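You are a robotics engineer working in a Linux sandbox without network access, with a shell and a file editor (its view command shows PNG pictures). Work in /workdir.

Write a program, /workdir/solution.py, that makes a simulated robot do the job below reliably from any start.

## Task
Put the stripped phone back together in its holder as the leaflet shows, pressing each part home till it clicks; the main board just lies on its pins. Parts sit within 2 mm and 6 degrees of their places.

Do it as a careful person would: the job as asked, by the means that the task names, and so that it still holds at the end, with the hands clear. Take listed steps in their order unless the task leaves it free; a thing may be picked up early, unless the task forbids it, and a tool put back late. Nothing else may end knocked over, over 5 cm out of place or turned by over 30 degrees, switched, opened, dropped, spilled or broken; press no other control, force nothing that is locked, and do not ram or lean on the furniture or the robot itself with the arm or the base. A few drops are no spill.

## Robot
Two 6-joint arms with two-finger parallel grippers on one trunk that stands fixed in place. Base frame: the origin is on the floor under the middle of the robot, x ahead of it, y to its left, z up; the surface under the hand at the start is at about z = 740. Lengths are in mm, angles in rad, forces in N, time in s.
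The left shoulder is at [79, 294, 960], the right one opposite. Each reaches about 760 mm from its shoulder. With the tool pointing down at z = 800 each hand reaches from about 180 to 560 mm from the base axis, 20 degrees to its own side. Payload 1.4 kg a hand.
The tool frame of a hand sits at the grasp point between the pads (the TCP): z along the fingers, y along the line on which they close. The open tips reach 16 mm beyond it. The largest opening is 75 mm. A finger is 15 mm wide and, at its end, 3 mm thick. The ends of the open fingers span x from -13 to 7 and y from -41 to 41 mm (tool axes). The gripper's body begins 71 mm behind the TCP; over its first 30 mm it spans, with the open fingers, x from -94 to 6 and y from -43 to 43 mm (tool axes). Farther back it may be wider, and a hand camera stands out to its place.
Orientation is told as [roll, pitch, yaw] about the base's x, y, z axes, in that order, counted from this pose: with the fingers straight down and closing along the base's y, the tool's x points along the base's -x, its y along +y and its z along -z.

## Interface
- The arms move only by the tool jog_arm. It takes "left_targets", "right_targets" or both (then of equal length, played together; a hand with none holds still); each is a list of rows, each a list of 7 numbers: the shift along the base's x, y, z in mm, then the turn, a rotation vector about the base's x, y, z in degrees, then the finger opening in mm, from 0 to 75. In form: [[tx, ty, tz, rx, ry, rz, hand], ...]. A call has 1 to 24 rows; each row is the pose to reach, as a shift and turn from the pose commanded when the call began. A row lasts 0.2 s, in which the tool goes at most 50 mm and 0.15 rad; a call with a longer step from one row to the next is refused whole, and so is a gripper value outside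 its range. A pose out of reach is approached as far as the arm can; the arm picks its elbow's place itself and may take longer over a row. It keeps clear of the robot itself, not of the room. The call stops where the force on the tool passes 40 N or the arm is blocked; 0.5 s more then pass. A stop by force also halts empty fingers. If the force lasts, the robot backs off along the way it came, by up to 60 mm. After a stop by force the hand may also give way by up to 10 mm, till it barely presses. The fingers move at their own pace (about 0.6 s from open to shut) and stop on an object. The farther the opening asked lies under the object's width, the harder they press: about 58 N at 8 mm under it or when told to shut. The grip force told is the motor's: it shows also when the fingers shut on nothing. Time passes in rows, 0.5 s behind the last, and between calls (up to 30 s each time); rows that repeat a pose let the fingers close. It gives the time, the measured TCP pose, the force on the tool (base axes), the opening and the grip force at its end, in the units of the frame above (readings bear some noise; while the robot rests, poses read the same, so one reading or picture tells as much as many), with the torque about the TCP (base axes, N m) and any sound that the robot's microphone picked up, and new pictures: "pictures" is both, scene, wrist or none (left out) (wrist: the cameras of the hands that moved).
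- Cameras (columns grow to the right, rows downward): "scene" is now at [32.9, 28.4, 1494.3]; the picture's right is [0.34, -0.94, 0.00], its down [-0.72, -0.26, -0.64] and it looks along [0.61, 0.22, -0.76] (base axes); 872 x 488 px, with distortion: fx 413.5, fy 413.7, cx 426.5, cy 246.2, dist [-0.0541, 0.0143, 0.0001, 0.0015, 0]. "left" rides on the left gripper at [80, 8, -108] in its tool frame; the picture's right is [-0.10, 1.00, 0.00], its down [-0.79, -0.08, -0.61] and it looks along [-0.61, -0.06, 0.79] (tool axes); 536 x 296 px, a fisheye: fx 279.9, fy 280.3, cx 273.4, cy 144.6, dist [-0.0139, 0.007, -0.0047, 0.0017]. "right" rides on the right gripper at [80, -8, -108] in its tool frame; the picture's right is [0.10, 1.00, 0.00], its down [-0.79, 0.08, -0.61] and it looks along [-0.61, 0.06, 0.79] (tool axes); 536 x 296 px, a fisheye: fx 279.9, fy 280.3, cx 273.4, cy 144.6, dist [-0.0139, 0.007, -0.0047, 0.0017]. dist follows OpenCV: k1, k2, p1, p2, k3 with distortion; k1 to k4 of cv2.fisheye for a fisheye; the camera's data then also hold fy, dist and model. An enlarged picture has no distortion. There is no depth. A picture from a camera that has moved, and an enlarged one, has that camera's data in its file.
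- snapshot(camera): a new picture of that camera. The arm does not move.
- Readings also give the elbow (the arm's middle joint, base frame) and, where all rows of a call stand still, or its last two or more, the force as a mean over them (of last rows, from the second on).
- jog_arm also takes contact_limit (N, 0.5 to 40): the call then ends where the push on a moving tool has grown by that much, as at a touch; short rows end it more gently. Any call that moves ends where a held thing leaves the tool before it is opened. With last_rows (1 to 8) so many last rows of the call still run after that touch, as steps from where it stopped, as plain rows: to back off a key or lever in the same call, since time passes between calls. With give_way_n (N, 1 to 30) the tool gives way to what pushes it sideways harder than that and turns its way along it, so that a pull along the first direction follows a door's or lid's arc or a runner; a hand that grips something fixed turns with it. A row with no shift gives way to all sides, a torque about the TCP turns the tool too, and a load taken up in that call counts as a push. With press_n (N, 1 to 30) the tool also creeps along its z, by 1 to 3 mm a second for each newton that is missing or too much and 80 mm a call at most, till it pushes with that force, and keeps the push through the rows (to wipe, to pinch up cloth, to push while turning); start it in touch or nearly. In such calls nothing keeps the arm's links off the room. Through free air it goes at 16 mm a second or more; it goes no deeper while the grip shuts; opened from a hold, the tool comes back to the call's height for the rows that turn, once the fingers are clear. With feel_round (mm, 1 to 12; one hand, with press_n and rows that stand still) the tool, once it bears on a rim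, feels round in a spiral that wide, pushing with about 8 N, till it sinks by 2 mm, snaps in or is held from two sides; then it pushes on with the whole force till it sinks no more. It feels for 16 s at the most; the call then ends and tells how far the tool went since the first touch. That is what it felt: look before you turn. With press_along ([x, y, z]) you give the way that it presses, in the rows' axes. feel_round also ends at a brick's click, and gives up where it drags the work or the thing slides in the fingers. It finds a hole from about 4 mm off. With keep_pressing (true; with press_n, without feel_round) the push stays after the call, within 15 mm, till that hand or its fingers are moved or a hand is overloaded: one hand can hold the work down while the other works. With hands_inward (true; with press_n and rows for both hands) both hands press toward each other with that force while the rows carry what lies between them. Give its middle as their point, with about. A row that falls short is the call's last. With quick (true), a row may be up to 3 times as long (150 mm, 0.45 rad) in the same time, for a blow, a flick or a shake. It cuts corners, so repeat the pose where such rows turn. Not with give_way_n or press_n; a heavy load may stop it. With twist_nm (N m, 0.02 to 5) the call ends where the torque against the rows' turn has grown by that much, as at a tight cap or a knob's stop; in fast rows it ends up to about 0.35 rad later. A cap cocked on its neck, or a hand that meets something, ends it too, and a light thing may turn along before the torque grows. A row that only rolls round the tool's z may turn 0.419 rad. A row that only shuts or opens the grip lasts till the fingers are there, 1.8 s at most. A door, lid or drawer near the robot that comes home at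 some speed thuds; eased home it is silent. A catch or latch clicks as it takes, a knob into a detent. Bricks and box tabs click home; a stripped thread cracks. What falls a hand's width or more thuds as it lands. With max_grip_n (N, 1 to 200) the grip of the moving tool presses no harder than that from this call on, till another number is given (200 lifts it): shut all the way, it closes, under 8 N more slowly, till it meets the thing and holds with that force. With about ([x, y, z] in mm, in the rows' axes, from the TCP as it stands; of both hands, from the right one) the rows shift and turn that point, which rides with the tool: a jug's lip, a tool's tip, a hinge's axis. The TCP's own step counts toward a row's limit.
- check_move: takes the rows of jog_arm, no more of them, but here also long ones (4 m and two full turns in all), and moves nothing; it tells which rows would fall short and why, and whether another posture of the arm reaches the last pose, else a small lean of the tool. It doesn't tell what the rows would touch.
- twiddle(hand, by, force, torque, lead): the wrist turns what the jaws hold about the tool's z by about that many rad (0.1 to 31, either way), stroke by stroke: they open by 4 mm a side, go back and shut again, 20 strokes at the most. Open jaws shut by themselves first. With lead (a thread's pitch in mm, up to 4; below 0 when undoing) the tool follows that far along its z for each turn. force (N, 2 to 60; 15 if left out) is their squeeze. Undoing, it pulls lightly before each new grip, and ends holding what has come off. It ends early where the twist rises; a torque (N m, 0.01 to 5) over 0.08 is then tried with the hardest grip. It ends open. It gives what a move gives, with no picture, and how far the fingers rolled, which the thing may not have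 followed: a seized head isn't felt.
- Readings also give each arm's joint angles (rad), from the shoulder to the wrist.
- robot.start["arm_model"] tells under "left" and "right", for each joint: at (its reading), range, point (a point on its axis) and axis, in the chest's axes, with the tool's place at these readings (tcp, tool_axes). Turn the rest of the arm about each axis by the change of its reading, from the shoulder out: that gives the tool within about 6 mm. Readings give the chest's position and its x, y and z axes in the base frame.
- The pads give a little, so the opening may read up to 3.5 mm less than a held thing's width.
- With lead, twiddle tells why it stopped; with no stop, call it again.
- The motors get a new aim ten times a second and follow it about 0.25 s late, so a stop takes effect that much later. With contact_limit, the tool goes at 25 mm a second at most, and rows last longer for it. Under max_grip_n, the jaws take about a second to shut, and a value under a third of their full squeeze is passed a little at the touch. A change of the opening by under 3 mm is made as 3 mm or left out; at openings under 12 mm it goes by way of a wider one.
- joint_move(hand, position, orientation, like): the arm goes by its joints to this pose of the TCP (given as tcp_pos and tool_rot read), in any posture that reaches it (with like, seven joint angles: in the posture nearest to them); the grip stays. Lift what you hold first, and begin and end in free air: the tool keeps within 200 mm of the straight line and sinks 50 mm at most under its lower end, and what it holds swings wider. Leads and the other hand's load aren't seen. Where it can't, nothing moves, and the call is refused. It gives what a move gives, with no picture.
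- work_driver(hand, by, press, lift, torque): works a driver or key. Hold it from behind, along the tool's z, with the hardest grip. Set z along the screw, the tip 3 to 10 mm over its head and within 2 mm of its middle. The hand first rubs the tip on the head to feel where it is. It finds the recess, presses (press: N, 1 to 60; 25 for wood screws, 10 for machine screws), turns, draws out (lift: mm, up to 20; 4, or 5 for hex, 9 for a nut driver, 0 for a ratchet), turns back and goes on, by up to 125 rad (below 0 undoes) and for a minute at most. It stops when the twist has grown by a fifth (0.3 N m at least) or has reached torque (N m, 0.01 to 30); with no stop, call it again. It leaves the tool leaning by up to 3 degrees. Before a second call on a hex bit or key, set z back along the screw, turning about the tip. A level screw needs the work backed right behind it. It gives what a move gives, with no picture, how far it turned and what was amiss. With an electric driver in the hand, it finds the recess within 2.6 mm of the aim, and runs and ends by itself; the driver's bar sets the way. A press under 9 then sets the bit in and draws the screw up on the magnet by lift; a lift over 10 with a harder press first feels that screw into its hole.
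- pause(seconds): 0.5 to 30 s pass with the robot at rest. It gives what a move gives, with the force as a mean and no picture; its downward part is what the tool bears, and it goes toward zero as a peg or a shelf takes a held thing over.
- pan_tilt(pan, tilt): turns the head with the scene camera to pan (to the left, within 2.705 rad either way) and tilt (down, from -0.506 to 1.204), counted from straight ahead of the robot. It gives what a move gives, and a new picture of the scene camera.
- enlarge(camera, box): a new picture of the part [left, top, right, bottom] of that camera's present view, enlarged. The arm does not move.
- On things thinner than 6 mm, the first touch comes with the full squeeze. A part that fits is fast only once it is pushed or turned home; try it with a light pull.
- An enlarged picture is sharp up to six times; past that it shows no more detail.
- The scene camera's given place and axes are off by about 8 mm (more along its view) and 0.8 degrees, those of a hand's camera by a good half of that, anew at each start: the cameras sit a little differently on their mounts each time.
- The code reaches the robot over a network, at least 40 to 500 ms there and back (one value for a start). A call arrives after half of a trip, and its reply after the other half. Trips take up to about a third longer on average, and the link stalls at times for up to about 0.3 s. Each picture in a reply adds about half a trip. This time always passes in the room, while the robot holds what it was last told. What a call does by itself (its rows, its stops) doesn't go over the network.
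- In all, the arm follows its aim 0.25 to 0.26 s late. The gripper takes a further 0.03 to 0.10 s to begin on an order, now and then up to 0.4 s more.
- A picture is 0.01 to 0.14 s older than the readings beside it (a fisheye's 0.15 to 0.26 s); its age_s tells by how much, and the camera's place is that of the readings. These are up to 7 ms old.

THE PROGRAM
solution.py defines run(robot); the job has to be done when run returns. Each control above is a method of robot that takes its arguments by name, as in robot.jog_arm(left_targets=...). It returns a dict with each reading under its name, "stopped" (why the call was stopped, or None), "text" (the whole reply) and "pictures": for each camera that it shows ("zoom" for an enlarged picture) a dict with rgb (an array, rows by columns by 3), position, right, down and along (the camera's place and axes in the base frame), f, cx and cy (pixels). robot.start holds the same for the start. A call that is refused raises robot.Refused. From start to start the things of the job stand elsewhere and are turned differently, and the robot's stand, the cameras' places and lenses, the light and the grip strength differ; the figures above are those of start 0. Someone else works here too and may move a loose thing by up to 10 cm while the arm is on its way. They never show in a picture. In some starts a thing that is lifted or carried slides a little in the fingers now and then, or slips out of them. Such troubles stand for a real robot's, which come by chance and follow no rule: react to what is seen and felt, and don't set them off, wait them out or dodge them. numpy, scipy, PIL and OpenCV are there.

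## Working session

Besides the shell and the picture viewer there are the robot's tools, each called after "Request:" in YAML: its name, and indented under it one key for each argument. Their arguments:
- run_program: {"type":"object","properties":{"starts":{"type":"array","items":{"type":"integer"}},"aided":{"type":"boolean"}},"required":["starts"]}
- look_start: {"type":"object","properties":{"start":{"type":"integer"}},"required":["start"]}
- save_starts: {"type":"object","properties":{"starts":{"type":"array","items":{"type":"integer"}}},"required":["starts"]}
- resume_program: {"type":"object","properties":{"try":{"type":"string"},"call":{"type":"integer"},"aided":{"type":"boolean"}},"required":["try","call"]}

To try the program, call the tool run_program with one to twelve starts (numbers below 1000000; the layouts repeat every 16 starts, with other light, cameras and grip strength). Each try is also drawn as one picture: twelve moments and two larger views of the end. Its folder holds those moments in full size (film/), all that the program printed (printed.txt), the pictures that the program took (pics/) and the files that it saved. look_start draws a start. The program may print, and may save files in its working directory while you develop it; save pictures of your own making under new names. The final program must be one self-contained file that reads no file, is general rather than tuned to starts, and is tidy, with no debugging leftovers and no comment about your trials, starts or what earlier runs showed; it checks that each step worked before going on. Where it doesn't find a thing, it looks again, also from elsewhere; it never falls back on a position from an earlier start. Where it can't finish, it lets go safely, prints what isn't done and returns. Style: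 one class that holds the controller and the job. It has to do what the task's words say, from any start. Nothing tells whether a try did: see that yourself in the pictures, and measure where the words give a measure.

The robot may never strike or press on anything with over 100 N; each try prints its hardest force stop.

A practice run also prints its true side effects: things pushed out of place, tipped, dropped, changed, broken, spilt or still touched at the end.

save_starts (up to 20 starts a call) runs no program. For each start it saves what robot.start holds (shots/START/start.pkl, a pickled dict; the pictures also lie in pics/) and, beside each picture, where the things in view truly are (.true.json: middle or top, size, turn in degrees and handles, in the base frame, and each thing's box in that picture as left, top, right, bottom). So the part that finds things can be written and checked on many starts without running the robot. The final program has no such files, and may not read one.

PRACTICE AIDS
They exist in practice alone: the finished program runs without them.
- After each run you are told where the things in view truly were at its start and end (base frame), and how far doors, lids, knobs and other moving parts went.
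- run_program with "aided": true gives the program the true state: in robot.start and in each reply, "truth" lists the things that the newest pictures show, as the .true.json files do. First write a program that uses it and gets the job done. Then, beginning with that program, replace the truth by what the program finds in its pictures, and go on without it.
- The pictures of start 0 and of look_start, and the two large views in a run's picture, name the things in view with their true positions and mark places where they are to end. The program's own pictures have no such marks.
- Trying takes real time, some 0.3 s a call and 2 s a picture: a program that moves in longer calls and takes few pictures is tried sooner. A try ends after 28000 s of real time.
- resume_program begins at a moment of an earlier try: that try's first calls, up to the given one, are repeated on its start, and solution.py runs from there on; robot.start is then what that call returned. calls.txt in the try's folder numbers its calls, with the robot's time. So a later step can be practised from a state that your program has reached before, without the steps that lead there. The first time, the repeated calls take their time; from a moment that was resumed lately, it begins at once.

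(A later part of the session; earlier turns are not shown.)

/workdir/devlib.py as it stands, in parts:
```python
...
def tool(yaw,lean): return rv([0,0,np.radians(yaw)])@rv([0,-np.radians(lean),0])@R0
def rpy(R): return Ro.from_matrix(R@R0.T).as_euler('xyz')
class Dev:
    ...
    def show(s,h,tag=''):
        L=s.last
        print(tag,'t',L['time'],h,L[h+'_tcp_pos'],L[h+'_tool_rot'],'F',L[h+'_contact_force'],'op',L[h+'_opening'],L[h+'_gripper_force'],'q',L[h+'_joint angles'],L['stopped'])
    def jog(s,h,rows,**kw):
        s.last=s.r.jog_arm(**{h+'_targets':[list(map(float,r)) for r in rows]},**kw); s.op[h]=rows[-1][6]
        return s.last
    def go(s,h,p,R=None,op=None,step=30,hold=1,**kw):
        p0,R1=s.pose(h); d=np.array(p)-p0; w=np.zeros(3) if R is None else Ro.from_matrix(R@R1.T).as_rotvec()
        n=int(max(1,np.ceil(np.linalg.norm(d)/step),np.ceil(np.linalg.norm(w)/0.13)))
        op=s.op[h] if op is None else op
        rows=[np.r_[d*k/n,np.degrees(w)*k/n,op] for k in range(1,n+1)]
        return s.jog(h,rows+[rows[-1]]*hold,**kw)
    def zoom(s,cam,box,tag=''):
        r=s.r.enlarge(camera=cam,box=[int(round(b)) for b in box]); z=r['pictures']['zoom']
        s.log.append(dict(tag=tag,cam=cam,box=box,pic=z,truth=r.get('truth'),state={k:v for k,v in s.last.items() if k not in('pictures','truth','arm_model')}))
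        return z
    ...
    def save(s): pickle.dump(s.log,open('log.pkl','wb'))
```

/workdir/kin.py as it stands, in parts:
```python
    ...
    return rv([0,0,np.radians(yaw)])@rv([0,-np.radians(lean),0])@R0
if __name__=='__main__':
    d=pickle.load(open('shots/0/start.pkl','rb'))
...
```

View /workdir/runs/004_start0/pics/007_right.png

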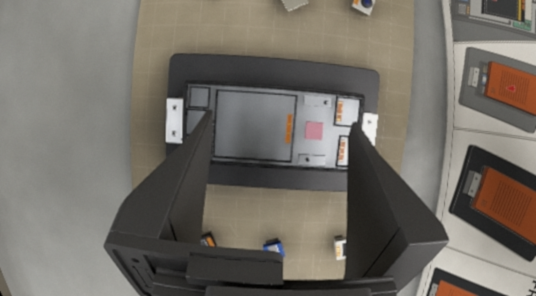

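View /workdir/runs/004_start0/pics/008_zoom.png

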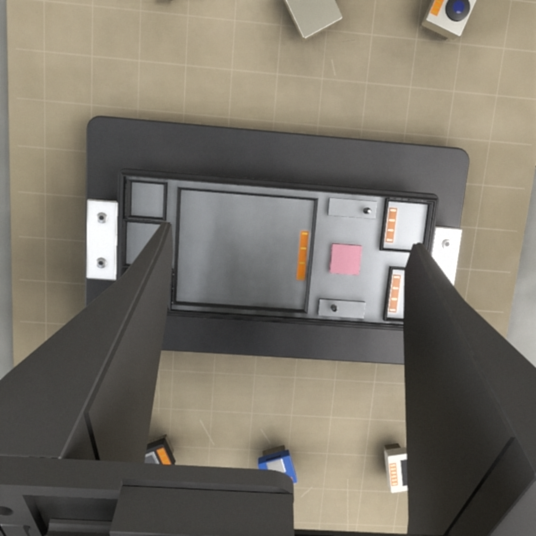

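View /workdir/runs/004_start0/pics/076_zoom.png

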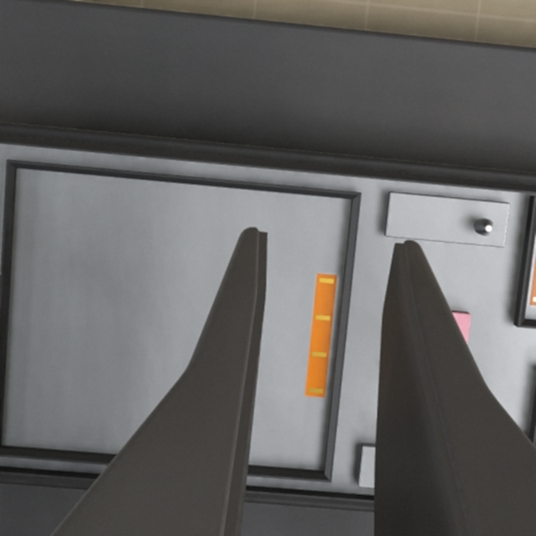

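View /workdir/runs/004_start0/pics/077_zoom.png

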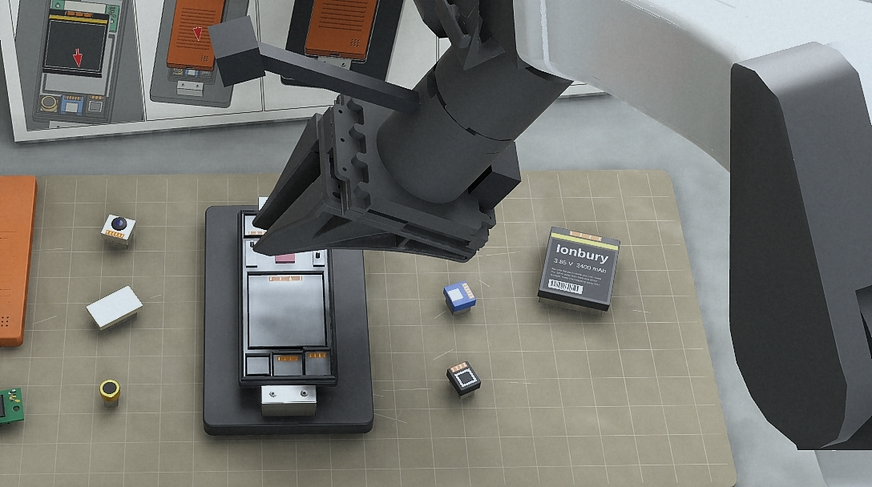

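```bash
cd /workdir; cat > e2.py <<'EOF'
def run(robot):
    D=Dev(robot); h='right'
    D.go('left',[300,330,960])
    def at(h,p,R,jm=False):
        if jm: D.last=robot.joint_move(hand=h,position=[p[0]-20,p[1],p[2]+70],orientation=list(rpy(R)))
        for i in range(3): D.go(h,p,R)
        D.show(h)
    def grid(h,tag,us=(235,310),vs=(75,145)):
        D.zoom(h,[153,20,393,260],tag+'_w')
        for v in vs:
            for u in us: D.zoom(h,[u-45,v-45,u+45,v+45],tag)
    B=tool(-90,-28)
    at(h,[570,-25,815],B,True); grid(h,'Btop',vs=(95,165))
    at(h,[525,-25,815],B); grid(h,'Bmid',vs=(95,165))
    at(h,[480,-25,815],B); grid(h,'Blow',vs=(95,165))
    for n,p in [('spk',(480,-130)),('port',(540,-133)),('ear',(600,-130))]:
        at(h,[p[0],p[1],815],B); at(h,[p[0],p[1],795],B); grid(h,n,us=(280,),vs=(130,)); D.go(h,[p[0],p[1],820],B)
    at(h,[560,-210,795],B); grid(h,'bat',vs=(130,))
    D.go(h,[500,-150,900],B)
    A=tool(0,30)
    at(h,[560,-25,815],A,True); grid(h,'Atop',vs=(50,115))
    at(h,[465,-25,815],A); grid(h,'Alow',vs=(50,115))
    for n,p in [('spk',(480,-130)),('port',(540,-133)),('ear',(600,-130))]:
        at(h,[p[0]-35,p[1],815],A); at(h,[p[0]-35,p[1],790],A); grid(h,'A'+n,us=(280,),vs=(100,)); D.go(h,[p[0]-35,p[1],820],A)
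    D.go(h,[450,-150,900],A)
    at(h,[450,-20,900],B,True); D.jog(h,[[0,0,0,0,0,0,20]]*2)
    at('left',[370,0,900],tool(0,45),True); grid('left','fing',us=(235,310),vs=(70,140))
    D.go('left',[330,200,930]); D.go(h,[350,-300,950])
    h='left'; B=tool(90,-25)
    for n,p in [('mot',(475,80)),('shield',(535,80)),('cam',(595,80)),('board',(464,155)),('cover',(578,165))]:
        at(h,[p[0],p[1],815],B,n=='mot'); at(h,[p[0],p[1],795],B); grid(h,n,us=(270,),vs=(130,)); D.go(h,[p[0],p[1],820],B)
    D.go(h,[500,150,900],B)
    at(h,[440,80,815],A,True)
    for n,p in [('mot',(475,80)),('shield',(535,80)),('cam',(595,80)),('board',(464,155)),('cover',(530,165))]:
        at(h,[p[0]-35,p[1],815],A); at(h,[p[0]-35,p[1],790],A); grid(h,'A'+n,us=(270,),vs=(100,)); D.go(h,[p[0]-35,p[1],820],A)
    D.save()
EOF
cat devlib.py e2.py > solution.py
```

```text
(no output)
```

Request:
run_program:
  starts: [0]
  aided: true

```text
start 0: the program ran to its end; ended at 181 s after 217 calls; force stops 0; side effects: none; picture: runs/005_start0/film.png
truly, at the start (base frame, mm): main board middle [464.0, 155.0, 756.0], turned -80.0 degrees; processor shield middle [535.0, 80.0, 756.0], turned -58.0 degrees; camera unit middle [595.0, 80.0, 758.0], turned -108.0 degrees; earpiece unit middle [600.0, -130.0, 757.0], turned -78.0 degrees; charging port unit middle [540.0, -133.0, 757.0], turned -160.0 degrees; loudspeaker unit middle [480.0, -130.0, 757.0], turned -65.0 degrees; vibration motor middle [475.0, 80.0, 757.0], turned -90.0 degrees; slim battery middle [560.0, -210.0, 757.0], turned -106.0 degrees; back cover middle [578.0, 165.0, 751.0], turned -90.0 degrees; clamped phone frame middle [530.0, -25.0, 765.0], turned -90.0 degrees; beige job board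 middle [530.0, -25.0, 748.0], turned -90.0 degrees
truly, at the end (base frame, mm): main board middle [434.0, 175.0, 748.0], turned -125.0 degrees; processor shield middle [534.0, 80.0, 756.0], turned -58.0 degrees; camera unit middle [590.0, 82.0, 758.0], turned -111.0 degrees; earpiece unit middle [600.0, -129.0, 757.0], turned -78.0 degrees; charging port unit middle [527.0, -134.0, 753.0], turned -180.0 degrees; loudspeaker unit middle [480.0, -130.0, 757.0], turned -65.0 degrees; vibration motor middle [474.0, 80.0, 757.0], turned -90.0 degrees; slim battery middle [559.0, -210.0, 757.0], turned -106.0 degrees; back cover middle [577.0, 166.0, 751.0], turned -90.0 degrees; clamped phone frame middle [529.0, -25.0, 765.0], turned -91.0 degrees; beige job board middle [529.0, -25.0, 748.0], turned -90.0 degrees; rugged phone leaflet middle [797.0, -45.0, 873.0], turned -84.0 degrees
, 1.03, 0.0, 1.175, 0.829, 1.145, 1.817] None
 t 115.8 left [595.9, 77.2, 834.9] [-0.056, 0.446, 1.548] F [-4.4, -0.1, 1.4] op 75.0 0.1 q [0.208, 1.384, 0.0, 0.307, 1.302, 1.145, 1.799] None
 t 118.3 left [590.8, 79.5, 803.2] [-0.008, 0.438, 1.569] F [-2.4, -0.9, 1.8] op 75.0 0.2 q [0.204, 1.438, 0.0, 0.319, 1.283, 1.143, 1.798] None
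 t 123.7 left [467.3, 155.1, 817.8] [-0.005, 0.442, 1.569] F [-6.6, 1.2, 1.4] op 75.0 0.1 q [0.084, 0.714, 0.0, 1.67, 0.714, 1.131, 1.663] None
 t 126.7 left [464.2, 154.5, 794.5] [-0.005, 0.436, 1.565] F [0.8, 0.7, 1.4] op 75.0 0.1 q [0.087, 0.754, 0.0, 1.702, 0.641, 1.136, 1.663] None
 t 131.8 left [574.0, 166.9, 807.8] [0.025, 0.431, 1.581] F [-4.5, -0.8, 0.9] op 75.0 0.1 q [0.045, 1.222, 0.0, 0.731, 1.19, 1.14, 1.62] None
 t 134.7 left [578.8, 166.1, 789.3] [-0.004, 0.433, 1.569] F [-6.0, -0.5, 1.9] op 75.0 0.1 q [0.047, 1.243, 0.0, 0.764, 1.11, 1.138, 1.621] None
 t 142.6 left [439.3, 80.9, 812.4] [0.003, -0.522, -0.003] F [-4.0, 3.1, -0.1] op 75.0 0.0 q [0.581, 0.55, 0.0, 1.848, 0.295, 1.85, 0.515] None
 t 145.6 left [439.3, 80.0, 814.1] [-0.002, -0.516, 0.004] F [-1.9, 0.9, -0.4] op 75.0 0.2 q [0.579, 0.55, 0.0, 1.838, 0.309, 1.843, 0.52] None
 t 148.5 left [440.9, 79.0, 790.3] [-0.009, -0.527, 0.007] F [-1.3, 0.4, 2.1] op 75.0 0.0 q [0.581, 0.602, 0.0, 1.871, 0.213, 1.845, 0.52] None
 t 153.2 left [498.6, 80.7, 814.0] [0.005, -0.513, -0.003] F [-4.9, 3.1, 0.1] op 75.0 0.1 q [0.508, 0.717, 0.0, 1.552, 0.415, 1.815, 0.45] None
 t 156.2 left [500.8, 79.0, 790.8] [-0.005, -0.531, 0.0] F [-0.2, -0.7, 2.3] op 75.0 0.1 q [0.51, 0.757, 0.0, 1.592, 0.314, 1.815, 0.447] None
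 t 160.9 left [561.3, 79.2, 814.5] [-0.005, -0.52, -0.003] F [-3.5, 0.3, 1.1] op 75.0 0.0 q [0.449, 0.929, 0.0, 1.173, 0.564, 1.782, 0.393] None
 t 163.9 left [560.4, 79.5, 789.9] [-0.005, -0.527, 0.0] F [-0.1, -0.5, 2.5] op 75.0 0.0 q [0.45, 0.955, 0.0, 1.227, 0.476, 1.785, 0.394] None
 t 169.3 left [428.8, 157.5, 815.2] [0.005, -0.531, -0.002] F [2.0, -1.5, -0.8] op 75.0 0.0 q [0.419, 0.394, 0.0, 2.093, 0.166, 1.782, 0.365] None
 t 172.3 left [429.8, 154.0, 790.6] [-0.007, -0.526, -0.002] F [0.7, -0.2, 2.3] op 75.0 0.0 q [0.421, 0.464, 0.0, 2.108, 0.079, 1.77, 0.367] None
 t 177.0 left [496.7, 165.4, 816.9] [-0.002, -0.524, 0.0] F [-0.2, -0.1, 3.2] op 75.0 0.0 q [0.33, 0.578, 0.0, 1.789, 0.274, 1.731, 0.288] None
 t 180.0 left [494.7, 165.2, 787.4] [0.0, -0.519, -0.004] F [3.3, -2.6, -0.4] op 75.0 0.0 q [0.332, 0.639, 0.0, 1.824, 0.182, 1.733, 0.288] None
```

```bash
cd /workdir; cat > view.py <<'EOF'
import pickle,sys,numpy as np,cv2
def sheet(ims,cols,out,size=None,labels=None):
    ims=[np.ascontiguousarray(i) for i in ims]
    if size: ims=[cv2.resize(i,(size,int(size*i.shape[0]/i.shape[1])),interpolation=cv2.INTER_AREA) for i in ims]
    H=max(i.shape[0] for i in ims); W=max(i.shape[1] for i in ims)
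    rows=-(-len(ims)//cols); S=np.zeros((H*rows,W*cols,3),np.uint8)
    for k,i in enumerate(ims):
        y,x=k//cols*H,k%cols*W; S[y:y+i.shape[0],x:x+i.shape[1]]=i
        if labels: cv2.putText(S,str(labels[k]),(x+4,y+16),0,0.55,(255,0,255),2)
    cv2.imwrite(out,S[...,::-1])
if __name__=='__main__':
    L=pickle.load(open(sys.argv[1]+'/log.pkl','rb')); idx=eval(sys.argv[2])
    sheet([L[i]['pic']['rgb'] for i in idx],int(sys.argv[3]),'pics/v.png',int(sys.argv[4]) if len(sys.argv)>4 else None,[f"{i} {L[i]['tag']}" for i in idx])
EOF
python3 - <<'EOF'
import pickle
L=pickle.load(open('/workdir/runs/005_start0/log.pkl','rb'))
prev={}
for i,l in enumerate(L):
    ch=[]
    for t in l['truth'] or []:
        v=(t['centre'],t['yaw'],t['tilt'])
        if t['name'] in prev and prev[t['name']]!=v: ch.append((t['name'],v))
        prev[t['name']]=v
    print(i,l['tag'],ch,end=' | ')
EOF
python3 view.py runs/005_start0 "range(0,15)" 5 380
```

```text
0 Btop_w [] | 1 Btop [] | 2 Btop [] | 3 Btop [] | 4 Btop [] | 5 Bmid_w [('clamped phone frame', ([529.0, -26.0, 765.0], -91.0, 0))] | 6 Bmid [] | 7 Bmid [] | 8 Bmid [] | 9 Bmid [] | 10 Blow_w [] | 11 Blow [] | 12 Blow [] | 13 Blow [] | 14 Blow [] | 15 spk_w [] | 16 spk [] | 17 port_w [] | 18 port [] | 19 ear_w [] | 20 ear [] | 21 bat_w [('charging port unit', ([528.0, -135.0, 754.0], 175.0, 36)), ('slim battery', ([559.0, -210.0, 757.0], -106.0, 0))] | 22 bat [] | 23 bat [] | 24 Atop_w [] | 25 Atop [] | 26 Atop [] | 27 Atop [] | 28 Atop [] | 29 Alow_w [] | 30 Alow [] | 31 Alow [] | 32 Alow [] | 33 Alow [] | 34 Aspk_w [] | 35 Aspk [] | 36 Aport_w [] | 37 Aport [] | 38 Aear_w [] | 39 Aear [] | 40 fing_w [] | 41 fing [] | 42 fing [] | 43 fing [] | 44 fing [] | 45 mot_w [] | 46 mot [] | 47 shield_w [] | 48 shield [] | 49 cam_w [] | 50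 cam [] | 51 board_w [('main board', ([434.0, 175.0, 748.0], -125.0, 0)), ('processor shield', ([534.0, 80.0, 756.0], -58.0, 0)), ('camera unit', ([590.0, 82.0, 758.0], -111.0, 0)), ('earpiece unit', ([600.0, -129.0, 757.0], -78.0, 0)), ('charging port unit', ([527.0, -134.0, 753.0], -180.0, 42)), ('vibration motor', ([474.0, 80.0, 757.0], -90.0, 0)), ('back cover', ([577.0, 166.0, 751.0], -90.0, 0)), ('clamped phone frame', ([529.0, -25.0, 765.0], -91.0, 0)), ('beige job board', ([529.0, -25.0, 748.0], -90.0, 0))] | 52 board [] | 53 cover_w [] | 54 cover [] | 55 Amot_w [] | 56 Amot [] | 57 Ashield_w [] | 58 Ashield [] | 59 Acam_w [] | 60 Acam [] | 61 Aboard_w [] | 62 Aboard [] | 63 Acover_w [] | 64 Acover [] | 
```

View /workdir/pics/v.png

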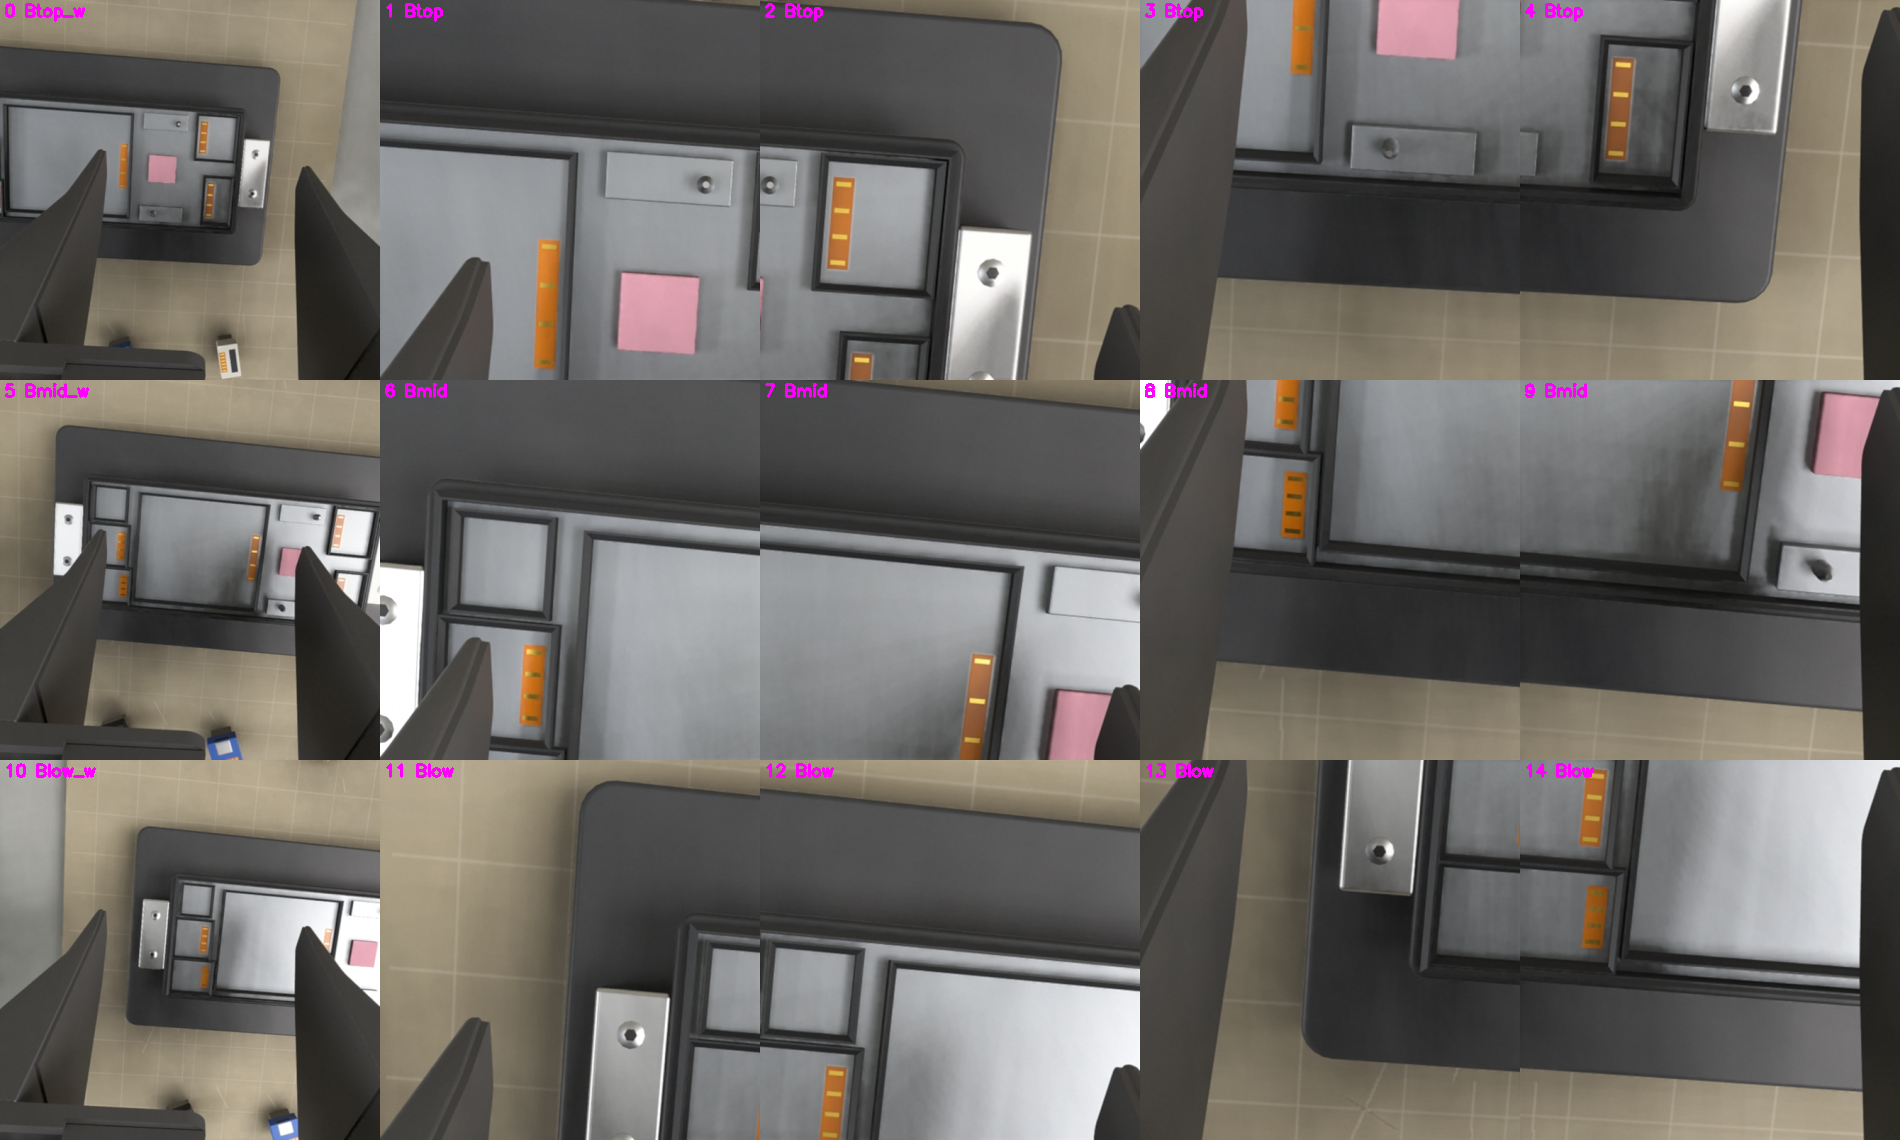

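```bash
cd /workdir; cut -c1-170 runs/005_start0/printed.txt | head -34; python3 view.py runs/005_start0 "range(24,44)" 5 380
```

```text
 t 7.0 right [572.6, -26.3, 814.6] [-0.005, 0.492, -1.58] F [-10.3, -4.4, 0.2] op 75.0 0.0 q [0.297, 1.283, 0.0, 0.611, 1.093, 1.101, 1.911] None
 t 10.9 right [517.4, -26.3, 809.0] [-0.035, 0.478, -1.581] F [5.1, 0.9, -3.1] op 75.0 0.0 q [0.33, 1.007, 0.0, 1.173, 0.826, 1.11, 1.934] None
 t 14.8 right [479.4, -24.2, 817.4] [0.009, 0.497, -1.566] F [-1.9, -0.6, -1.0] op 75.0 0.1 q [0.36, 0.824, 0.0, 1.503, 0.62, 1.11, 1.974] None
 t 19.1 right [478.6, -129.6, 816.3] [-0.008, 0.489, -1.571] F [6.5, 0.8, -2.5] op 75.0 0.1 q [0.127, 0.773, 0.0, 1.592, 0.719, 1.086, 1.71] None
 t 22.2 right [478.1, -129.8, 792.6] [0.002, 0.49, -1.569] F [-4.7, 0.7, 2.1] op 75.0 0.0 q [0.127, 0.817, 0.0, 1.621, 0.635, 1.086, 1.712] None
 t 26.9 right [540.4, -132.0, 813.5] [-0.009, 0.487, -1.576] F [1.7, 0.8, 1.5] op 75.0 0.0 q [0.105, 1.011, 0.0, 1.15, 0.932, 1.086, 1.691] None
 t 29.9 right [538.8, -134.2, 789.7] [-0.007, 0.489, -1.571] F [0.0, 0.7, 0.4] op 75.0 0.0 q [0.101, 1.045, 0.0, 1.185, 0.864, 1.084, 1.682] None
 t 34.1 right [593.6, -129.0, 824.8] [0.009, 0.491, -1.567] F [2.5, 0.8, 0.4] op 75.0 0.1 q [0.101, 1.382, 0.0, 0.37, 1.33, 1.084, 1.686] None
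 t 36.9 right [601.3, -129.6, 795.0] [0.026, 0.492, -1.562] F [-3.8, -0.4, 2.1] op 75.0 0.2 q [0.098, 1.47, 0.0, 0.312, 1.283, 1.084, 1.686] None
 t 41.5 right [559.3, -211.0, 794.3] [0.002, 0.488, -1.569] F [4.0, 0.0, -2.4] op 75.0 0.1 q [-0.056, 1.148, 0.0, 0.958, 1.063, 1.082, 1.506] None
 t 48.5 right [564.4, -22.6, 815.5] [0.012, -0.534, -0.004] F [2.6, 1.5, -0.1] op 75.0 0.1 q [0.543, 1.07, 0.0, 0.901, 0.696, 1.827, 0.48] None
 t 52.9 right [466.1, -24.4, 817.7] [0.0, -0.534, -0.005] F [5.3, 4.4, 0.4] op 75.0 0.2 q [0.654, 0.721, 0.0, 1.534, 0.45, 1.888, 0.588] None
 t 57.2 right [444.6, -130.5, 815.1] [0.002, -0.524, 0.002] F [2.4, 1.7, -1.6] op 75.0 0.0 q [0.463, 0.476, 0.0, 1.96, 0.227, 1.792, 0.405] None
 t 60.2 right [445.7, -129.9, 787.8] [0.0, -0.52, 0.003] F [-0.4, 1.2, 2.0] op 75.0 0.0 q [0.463, 0.546, 0.0, 1.981, 0.138, 1.792, 0.405] None
 t 65.0 right [505.4, -132.8, 815.1] [-0.007, -0.52, 0.011] F [-4.1, -1.0, 0.5] op 75.0 0.0 q [0.396, 0.651, 0.0, 1.669, 0.335, 1.765, 0.34] None
 t 68.0 right [504.9, -133.3, 788.6] [0.0, -0.525, 0.004] F [0.4, 1.8, 0.7] op 75.0 0.1 q [0.396, 0.698, 0.0, 1.714, 0.237, 1.765, 0.344] None
 t 73.1 right [566.4, -129.8, 816.7] [0.0, -0.524, -0.002] F [-0.2, 0.5, 2.1] op 75.0 0.1 q [0.353, 0.855, 0.0, 1.302, 0.489, 1.744, 0.311] None
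 t 76.0 right [567.2, -129.0, 791.1] [0.004, -0.533, 0.003] F [1.2, 0.6, 2.0] op 75.0 0.1 q [0.354, 0.892, 0.0, 1.344, 0.398, 1.744, 0.305] None
 t 84.1 right [450.2, -18.1, 901.0] [-0.009, 0.499, -1.578] F [0.8, 0.8, 2.0] op 75.0 0.0 q [0.396, 0.602, 0.0, 1.529, 0.81, 1.11, 2.019] None
 t 90.3 left [370.4, 1.3, 897.5] [0.001, -0.787, 0.0] F [-0.3, -1.6, 2.3] op 75.0 0.1 q [0.929, 0.325, 0.0, 1.895, 0.382, 2.175, 0.757] None
 t 101.0 left [477.0, 78.9, 814.7] [-0.007, 0.438, 1.564] F [-5.7, 0.1, 0.8] op 75.0 0.0 q [0.26, 0.775, 0.0, 1.573, 0.67, 1.15, 1.854] None
 t 104.0 left [475.9, 81.0, 794.2] [-0.007, 0.435, 1.567] F [-0.4, -0.8, 2.0] op 75.0 0.0 q [0.257, 0.81, 0.0, 1.599, 0.609, 1.154, 1.852] None
 t 108.6 left [534.8, 80.4, 810.9] [0.009, 0.428, 1.574] F [-4.9, -0.1, -0.4] op 75.0 0.0 q [0.229, 1.009, 0.0, 1.14, 0.899, 1.154, 1.82] None
 t 111.6 left [535.8, 81.0, 794.0] [-0.007, 0.44, 1.567] F [1.0, -0.7, 2.7] op 75.0 0.0 q [0.225, 1.03, 0.0, 1.175, 0.829, 1.145, 1.817] None
 t 115.8 left [595.9, 77.2, 834.9] [-0.056, 0.446, 1.548] F [-4.4, -0.1, 1.4] op 75.0 0.1 q [0.208, 1.384, 0.0, 0.307, 1.302, 1.145, 1.799] None
 t 118.3 left [590.8, 79.5, 803.2] [-0.008, 0.438, 1.569] F [-2.4, -0.9, 1.8] op 75.0 0.2 q [0.204, 1.438, 0.0, 0.319, 1.283, 1.143, 1.798] None
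 t 123.7 left [467.3, 155.1, 817.8] [-0.005, 0.442, 1.569] F [-6.6, 1.2, 1.4] op 75.0 0.1 q [0.084, 0.714, 0.0, 1.67, 0.714, 1.131, 1.663] None
 t 126.7 left [464.2, 154.5, 794.5] [-0.005, 0.436, 1.565] F [0.8, 0.7, 1.4] op 75.0 0.1 q [0.087, 0.754, 0.0, 1.702, 0.641, 1.136, 1.663] None
 t 131.8 left [574.0, 166.9, 807.8] [0.025, 0.431, 1.581] F [-4.5, -0.8, 0.9] op 75.0 0.1 q [0.045, 1.222, 0.0, 0.731, 1.19, 1.14, 1.62] None
 t 134.7 left [578.8, 166.1, 789.3] [-0.004, 0.433, 1.569] F [-6.0, -0.5, 1.9] op 75.0 0.1 q [0.047, 1.243, 0.0, 0.764, 1.11, 1.138, 1.621] None
 t 142.6 left [439.3, 80.9, 812.4] [0.003, -0.522, -0.003] F [-4.0, 3.1, -0.1] op 75.0 0.0 q [0.581, 0.55, 0.0, 1.848, 0.295, 1.85, 0.515] None
 t 145.6 left [439.3, 80.0, 814.1] [-0.002, -0.516, 0.004] F [-1.9, 0.9, -0.4] op 75.0 0.2 q [0.579, 0.55, 0.0, 1.838, 0.309, 1.843, 0.52] None
 t 148.5 left [440.9, 79.0, 790.3] [-0.009, -0.527, 0.007] F [-1.3, 0.4, 2.1] op 75.0 0.0 q [0.581, 0.602, 0.0, 1.871, 0.213, 1.845, 0.52] None
 t 153.2 left [498.6, 80.7, 814.0] [0.005, -0.513, -0.003] F [-4.9, 3.1, 0.1] op 75.0 0.1 q [0.508, 0.717, 0.0, 1.552, 0.415, 1.815, 0.45] None
```

View /workdir/pics/v.png

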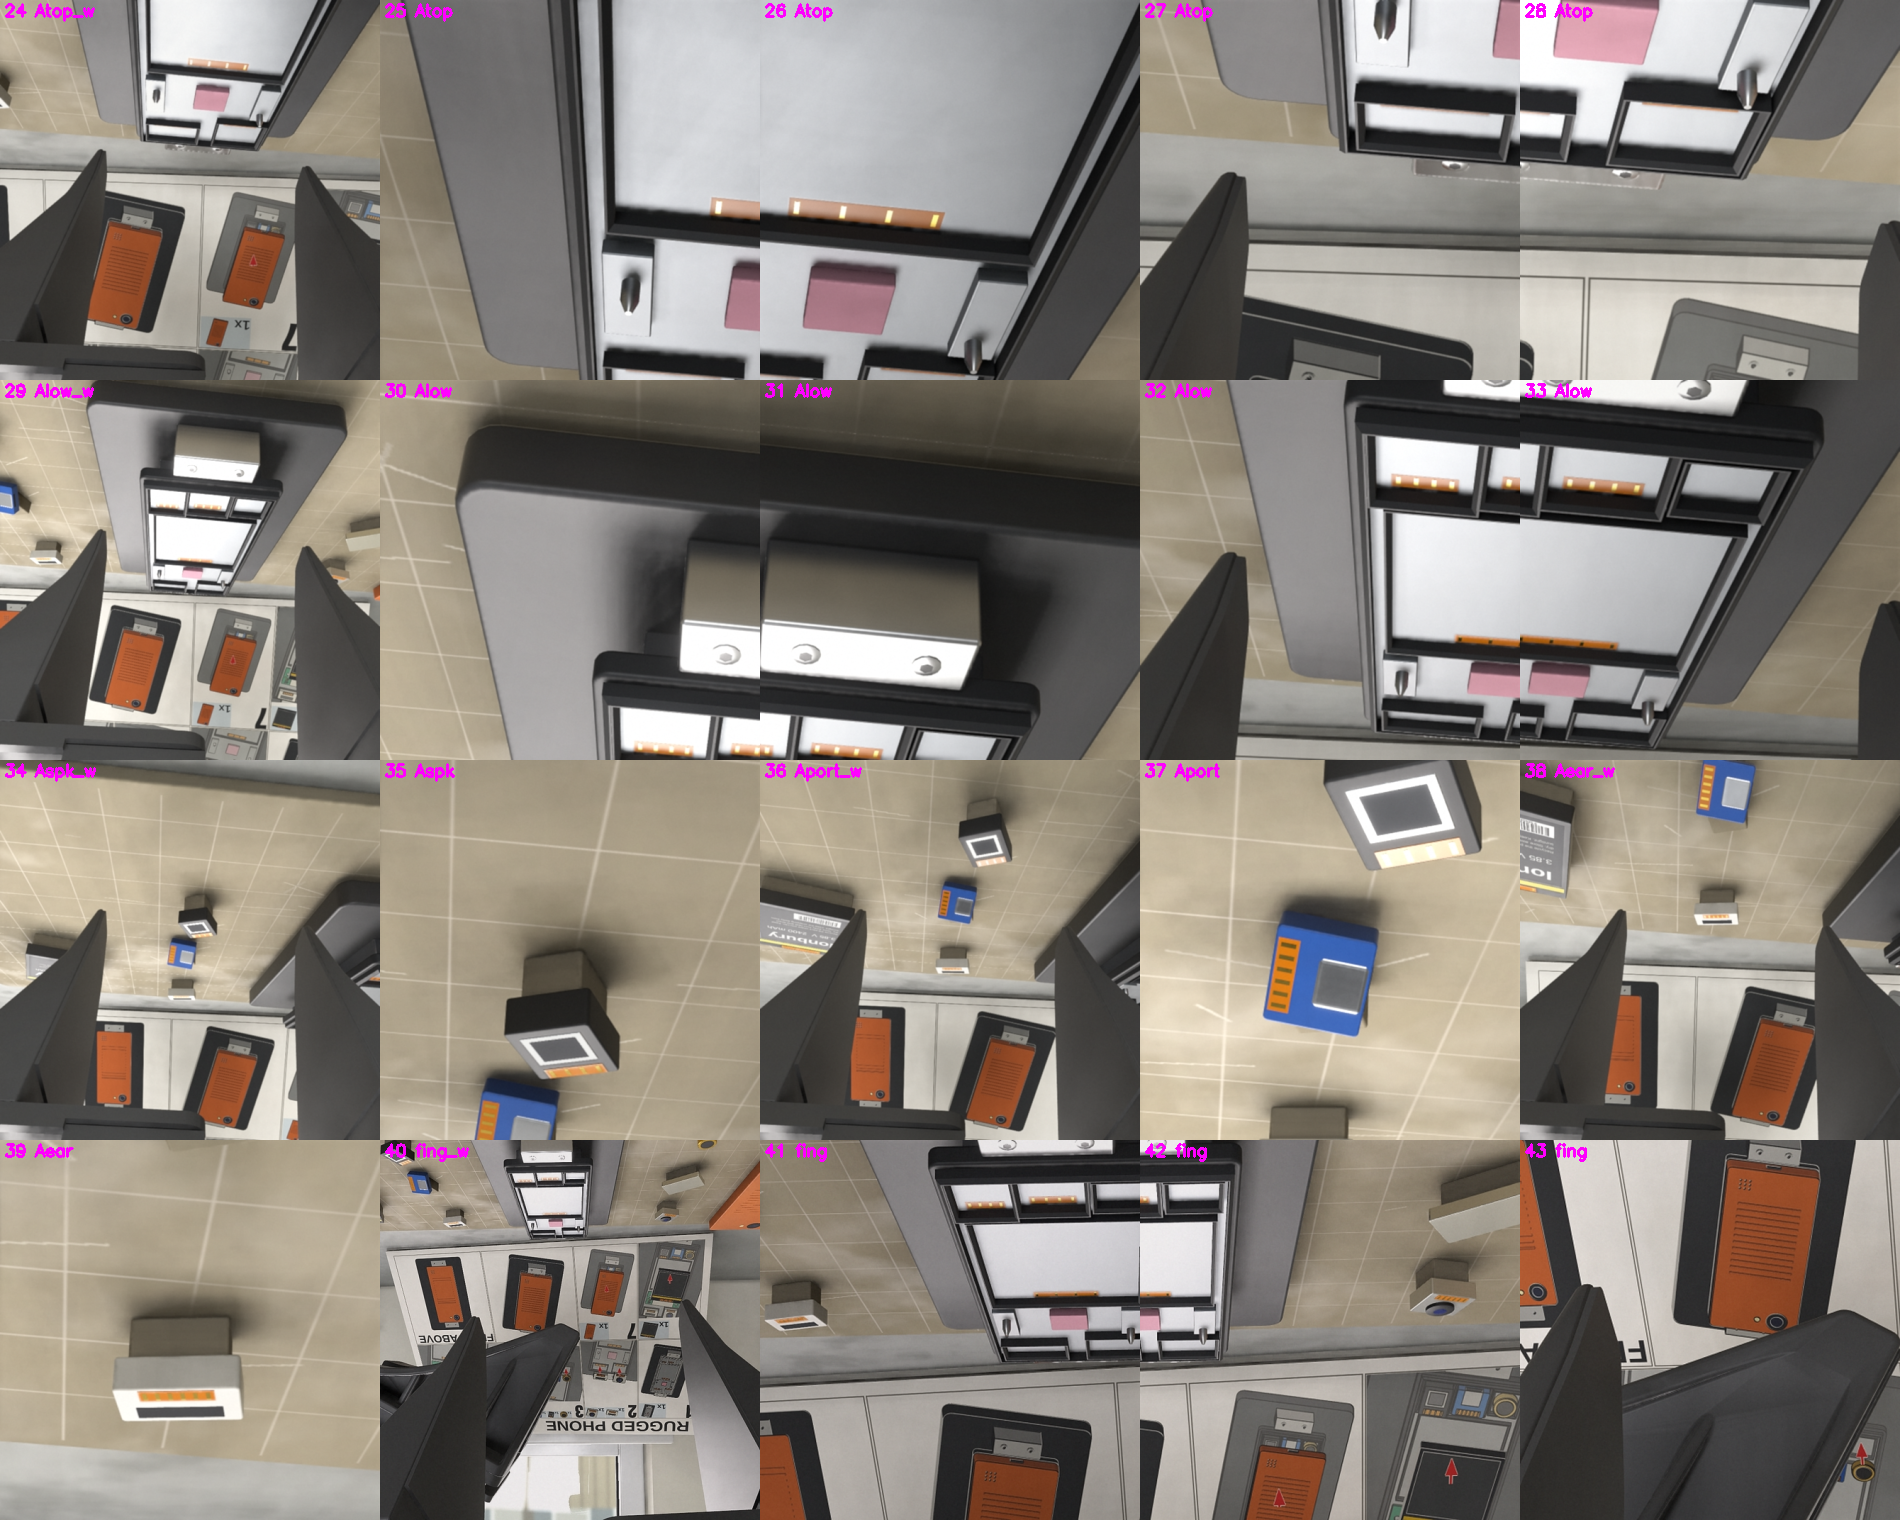

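```bash
cd /workdir; python3 view.py runs/005_start0 "[16,18,20,22,23,46,48,50,52,54,56,58,60,62,64]" 5 380; cp pics/v.png pics/v1.png; python3 view.py runs/005_start0 "[40,43,44]" 3
```

```text
(no output)
```

View /workdir/pics/v1.png

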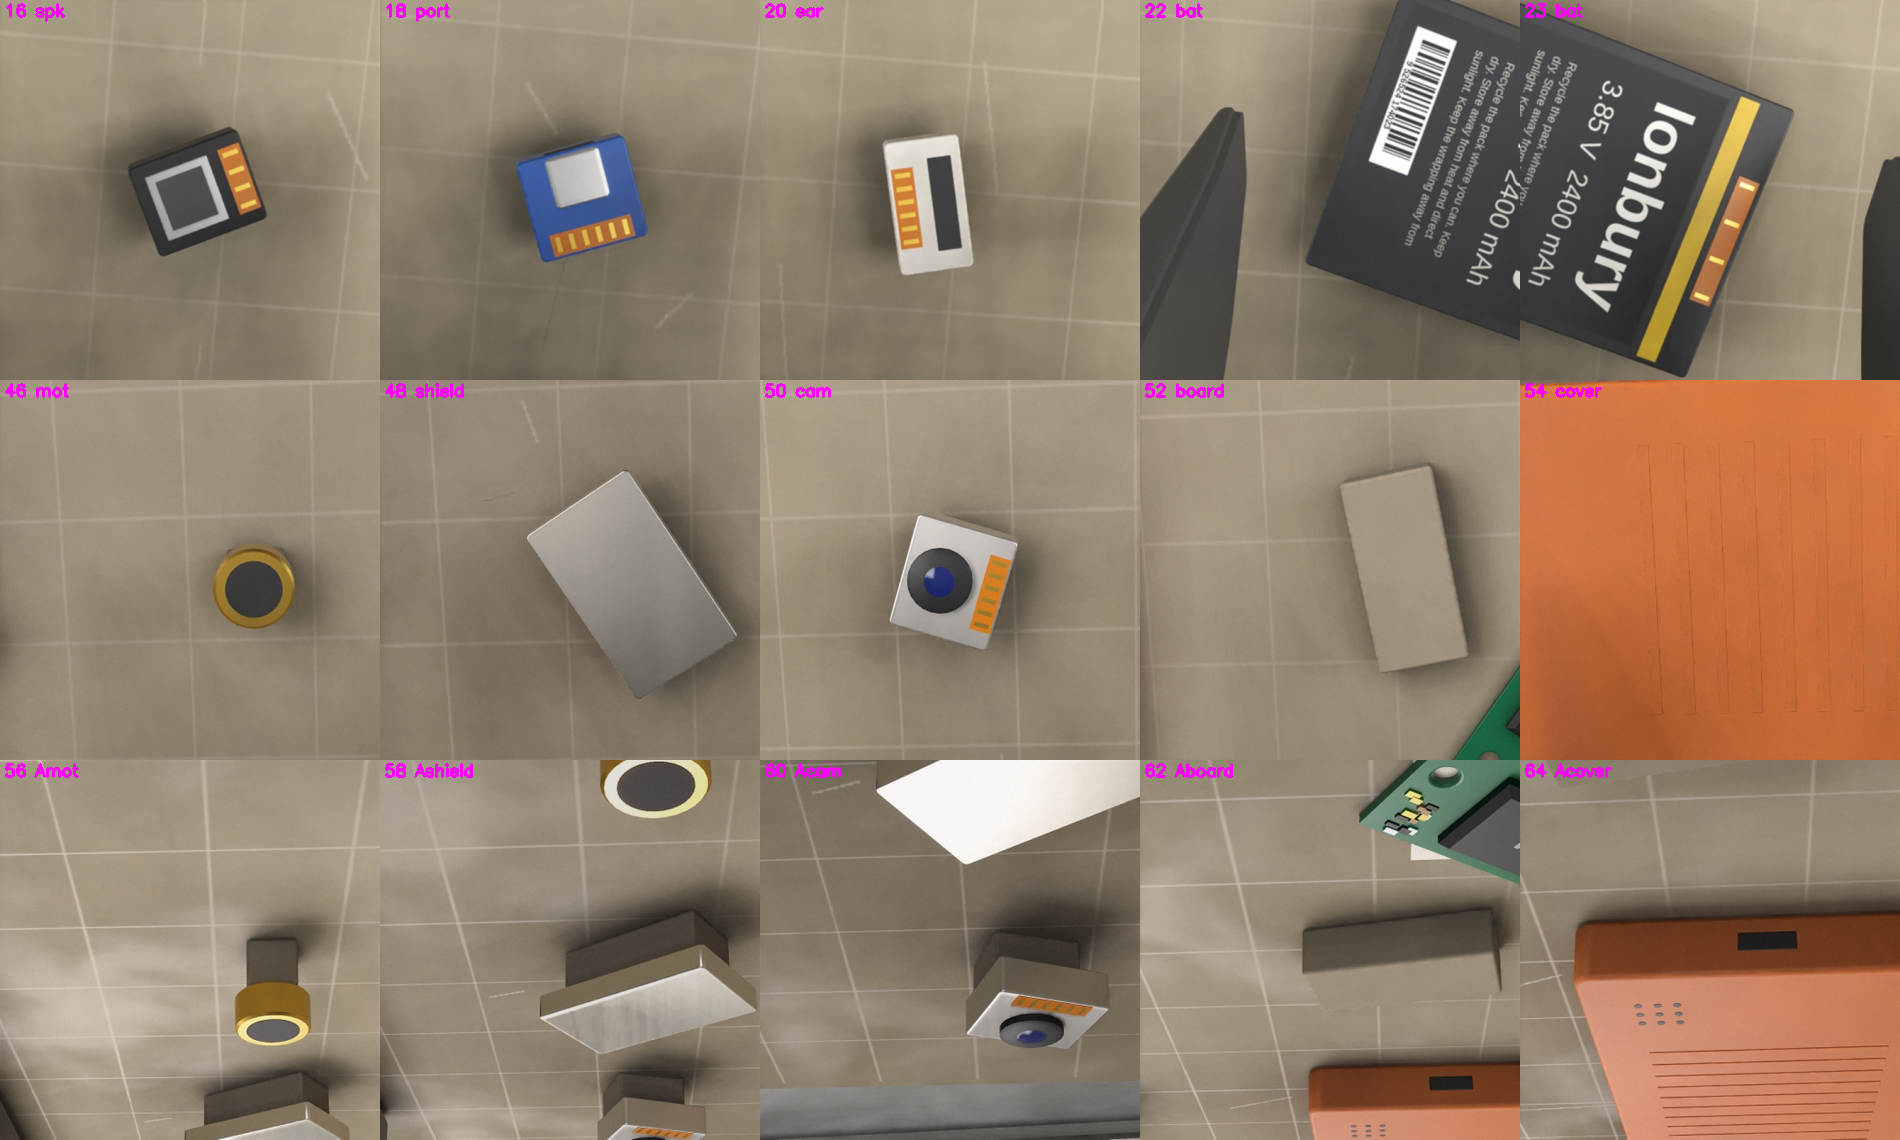

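View /workdir/pics/v.png

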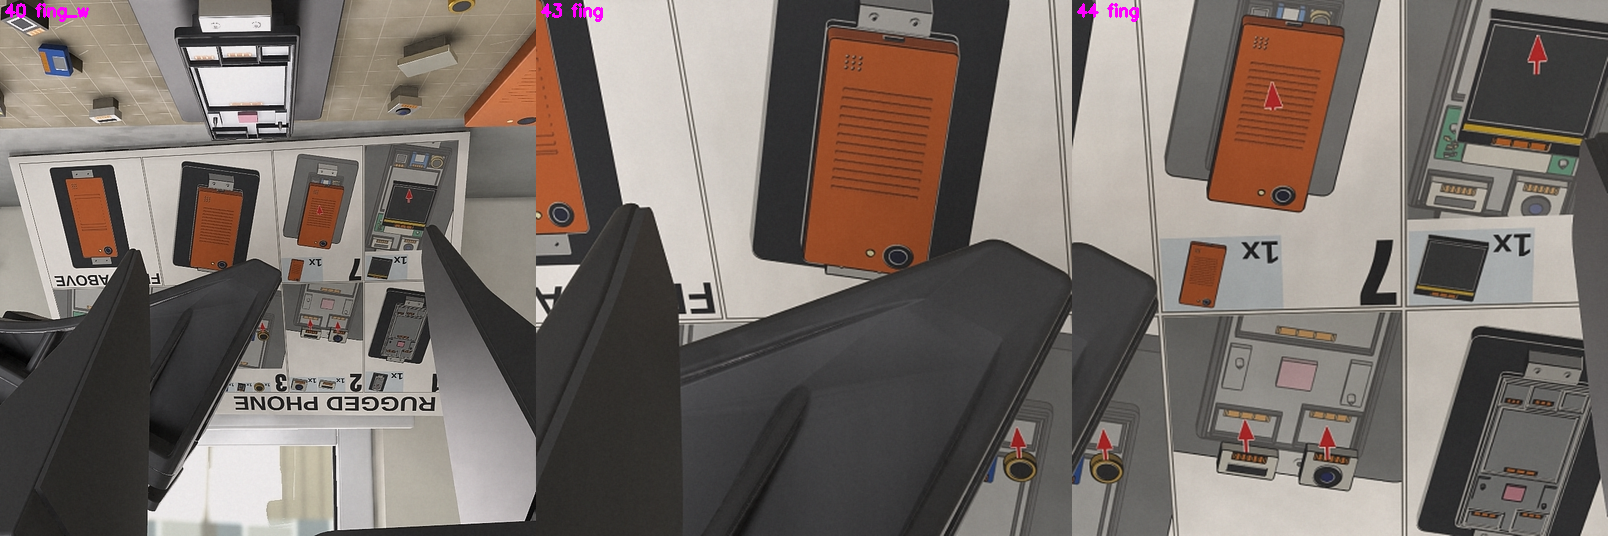

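```bash
cd /workdir; python3 - <<'EOF'
import pickle,cv2,numpy as np
from view import sheet
L=pickle.load(open('/workdir/runs/005_start0/log.pkl','rb'))
def c(i,x,y,w=300,g=0.6):
    a=L[i]['pic']['rgb'][y:y+w,x:x+w]
    return cv2.resize((255*(a/255.)**g).astype(np.uint8),(750,750),interpolation=cv2.INTER_CUBIC)
sheet([c(2,50,170),c(28,100,0,330),c(6,40,110),c(33,170,0)],2,'pics/v.png')
EOF
```

```text
(no output)
```

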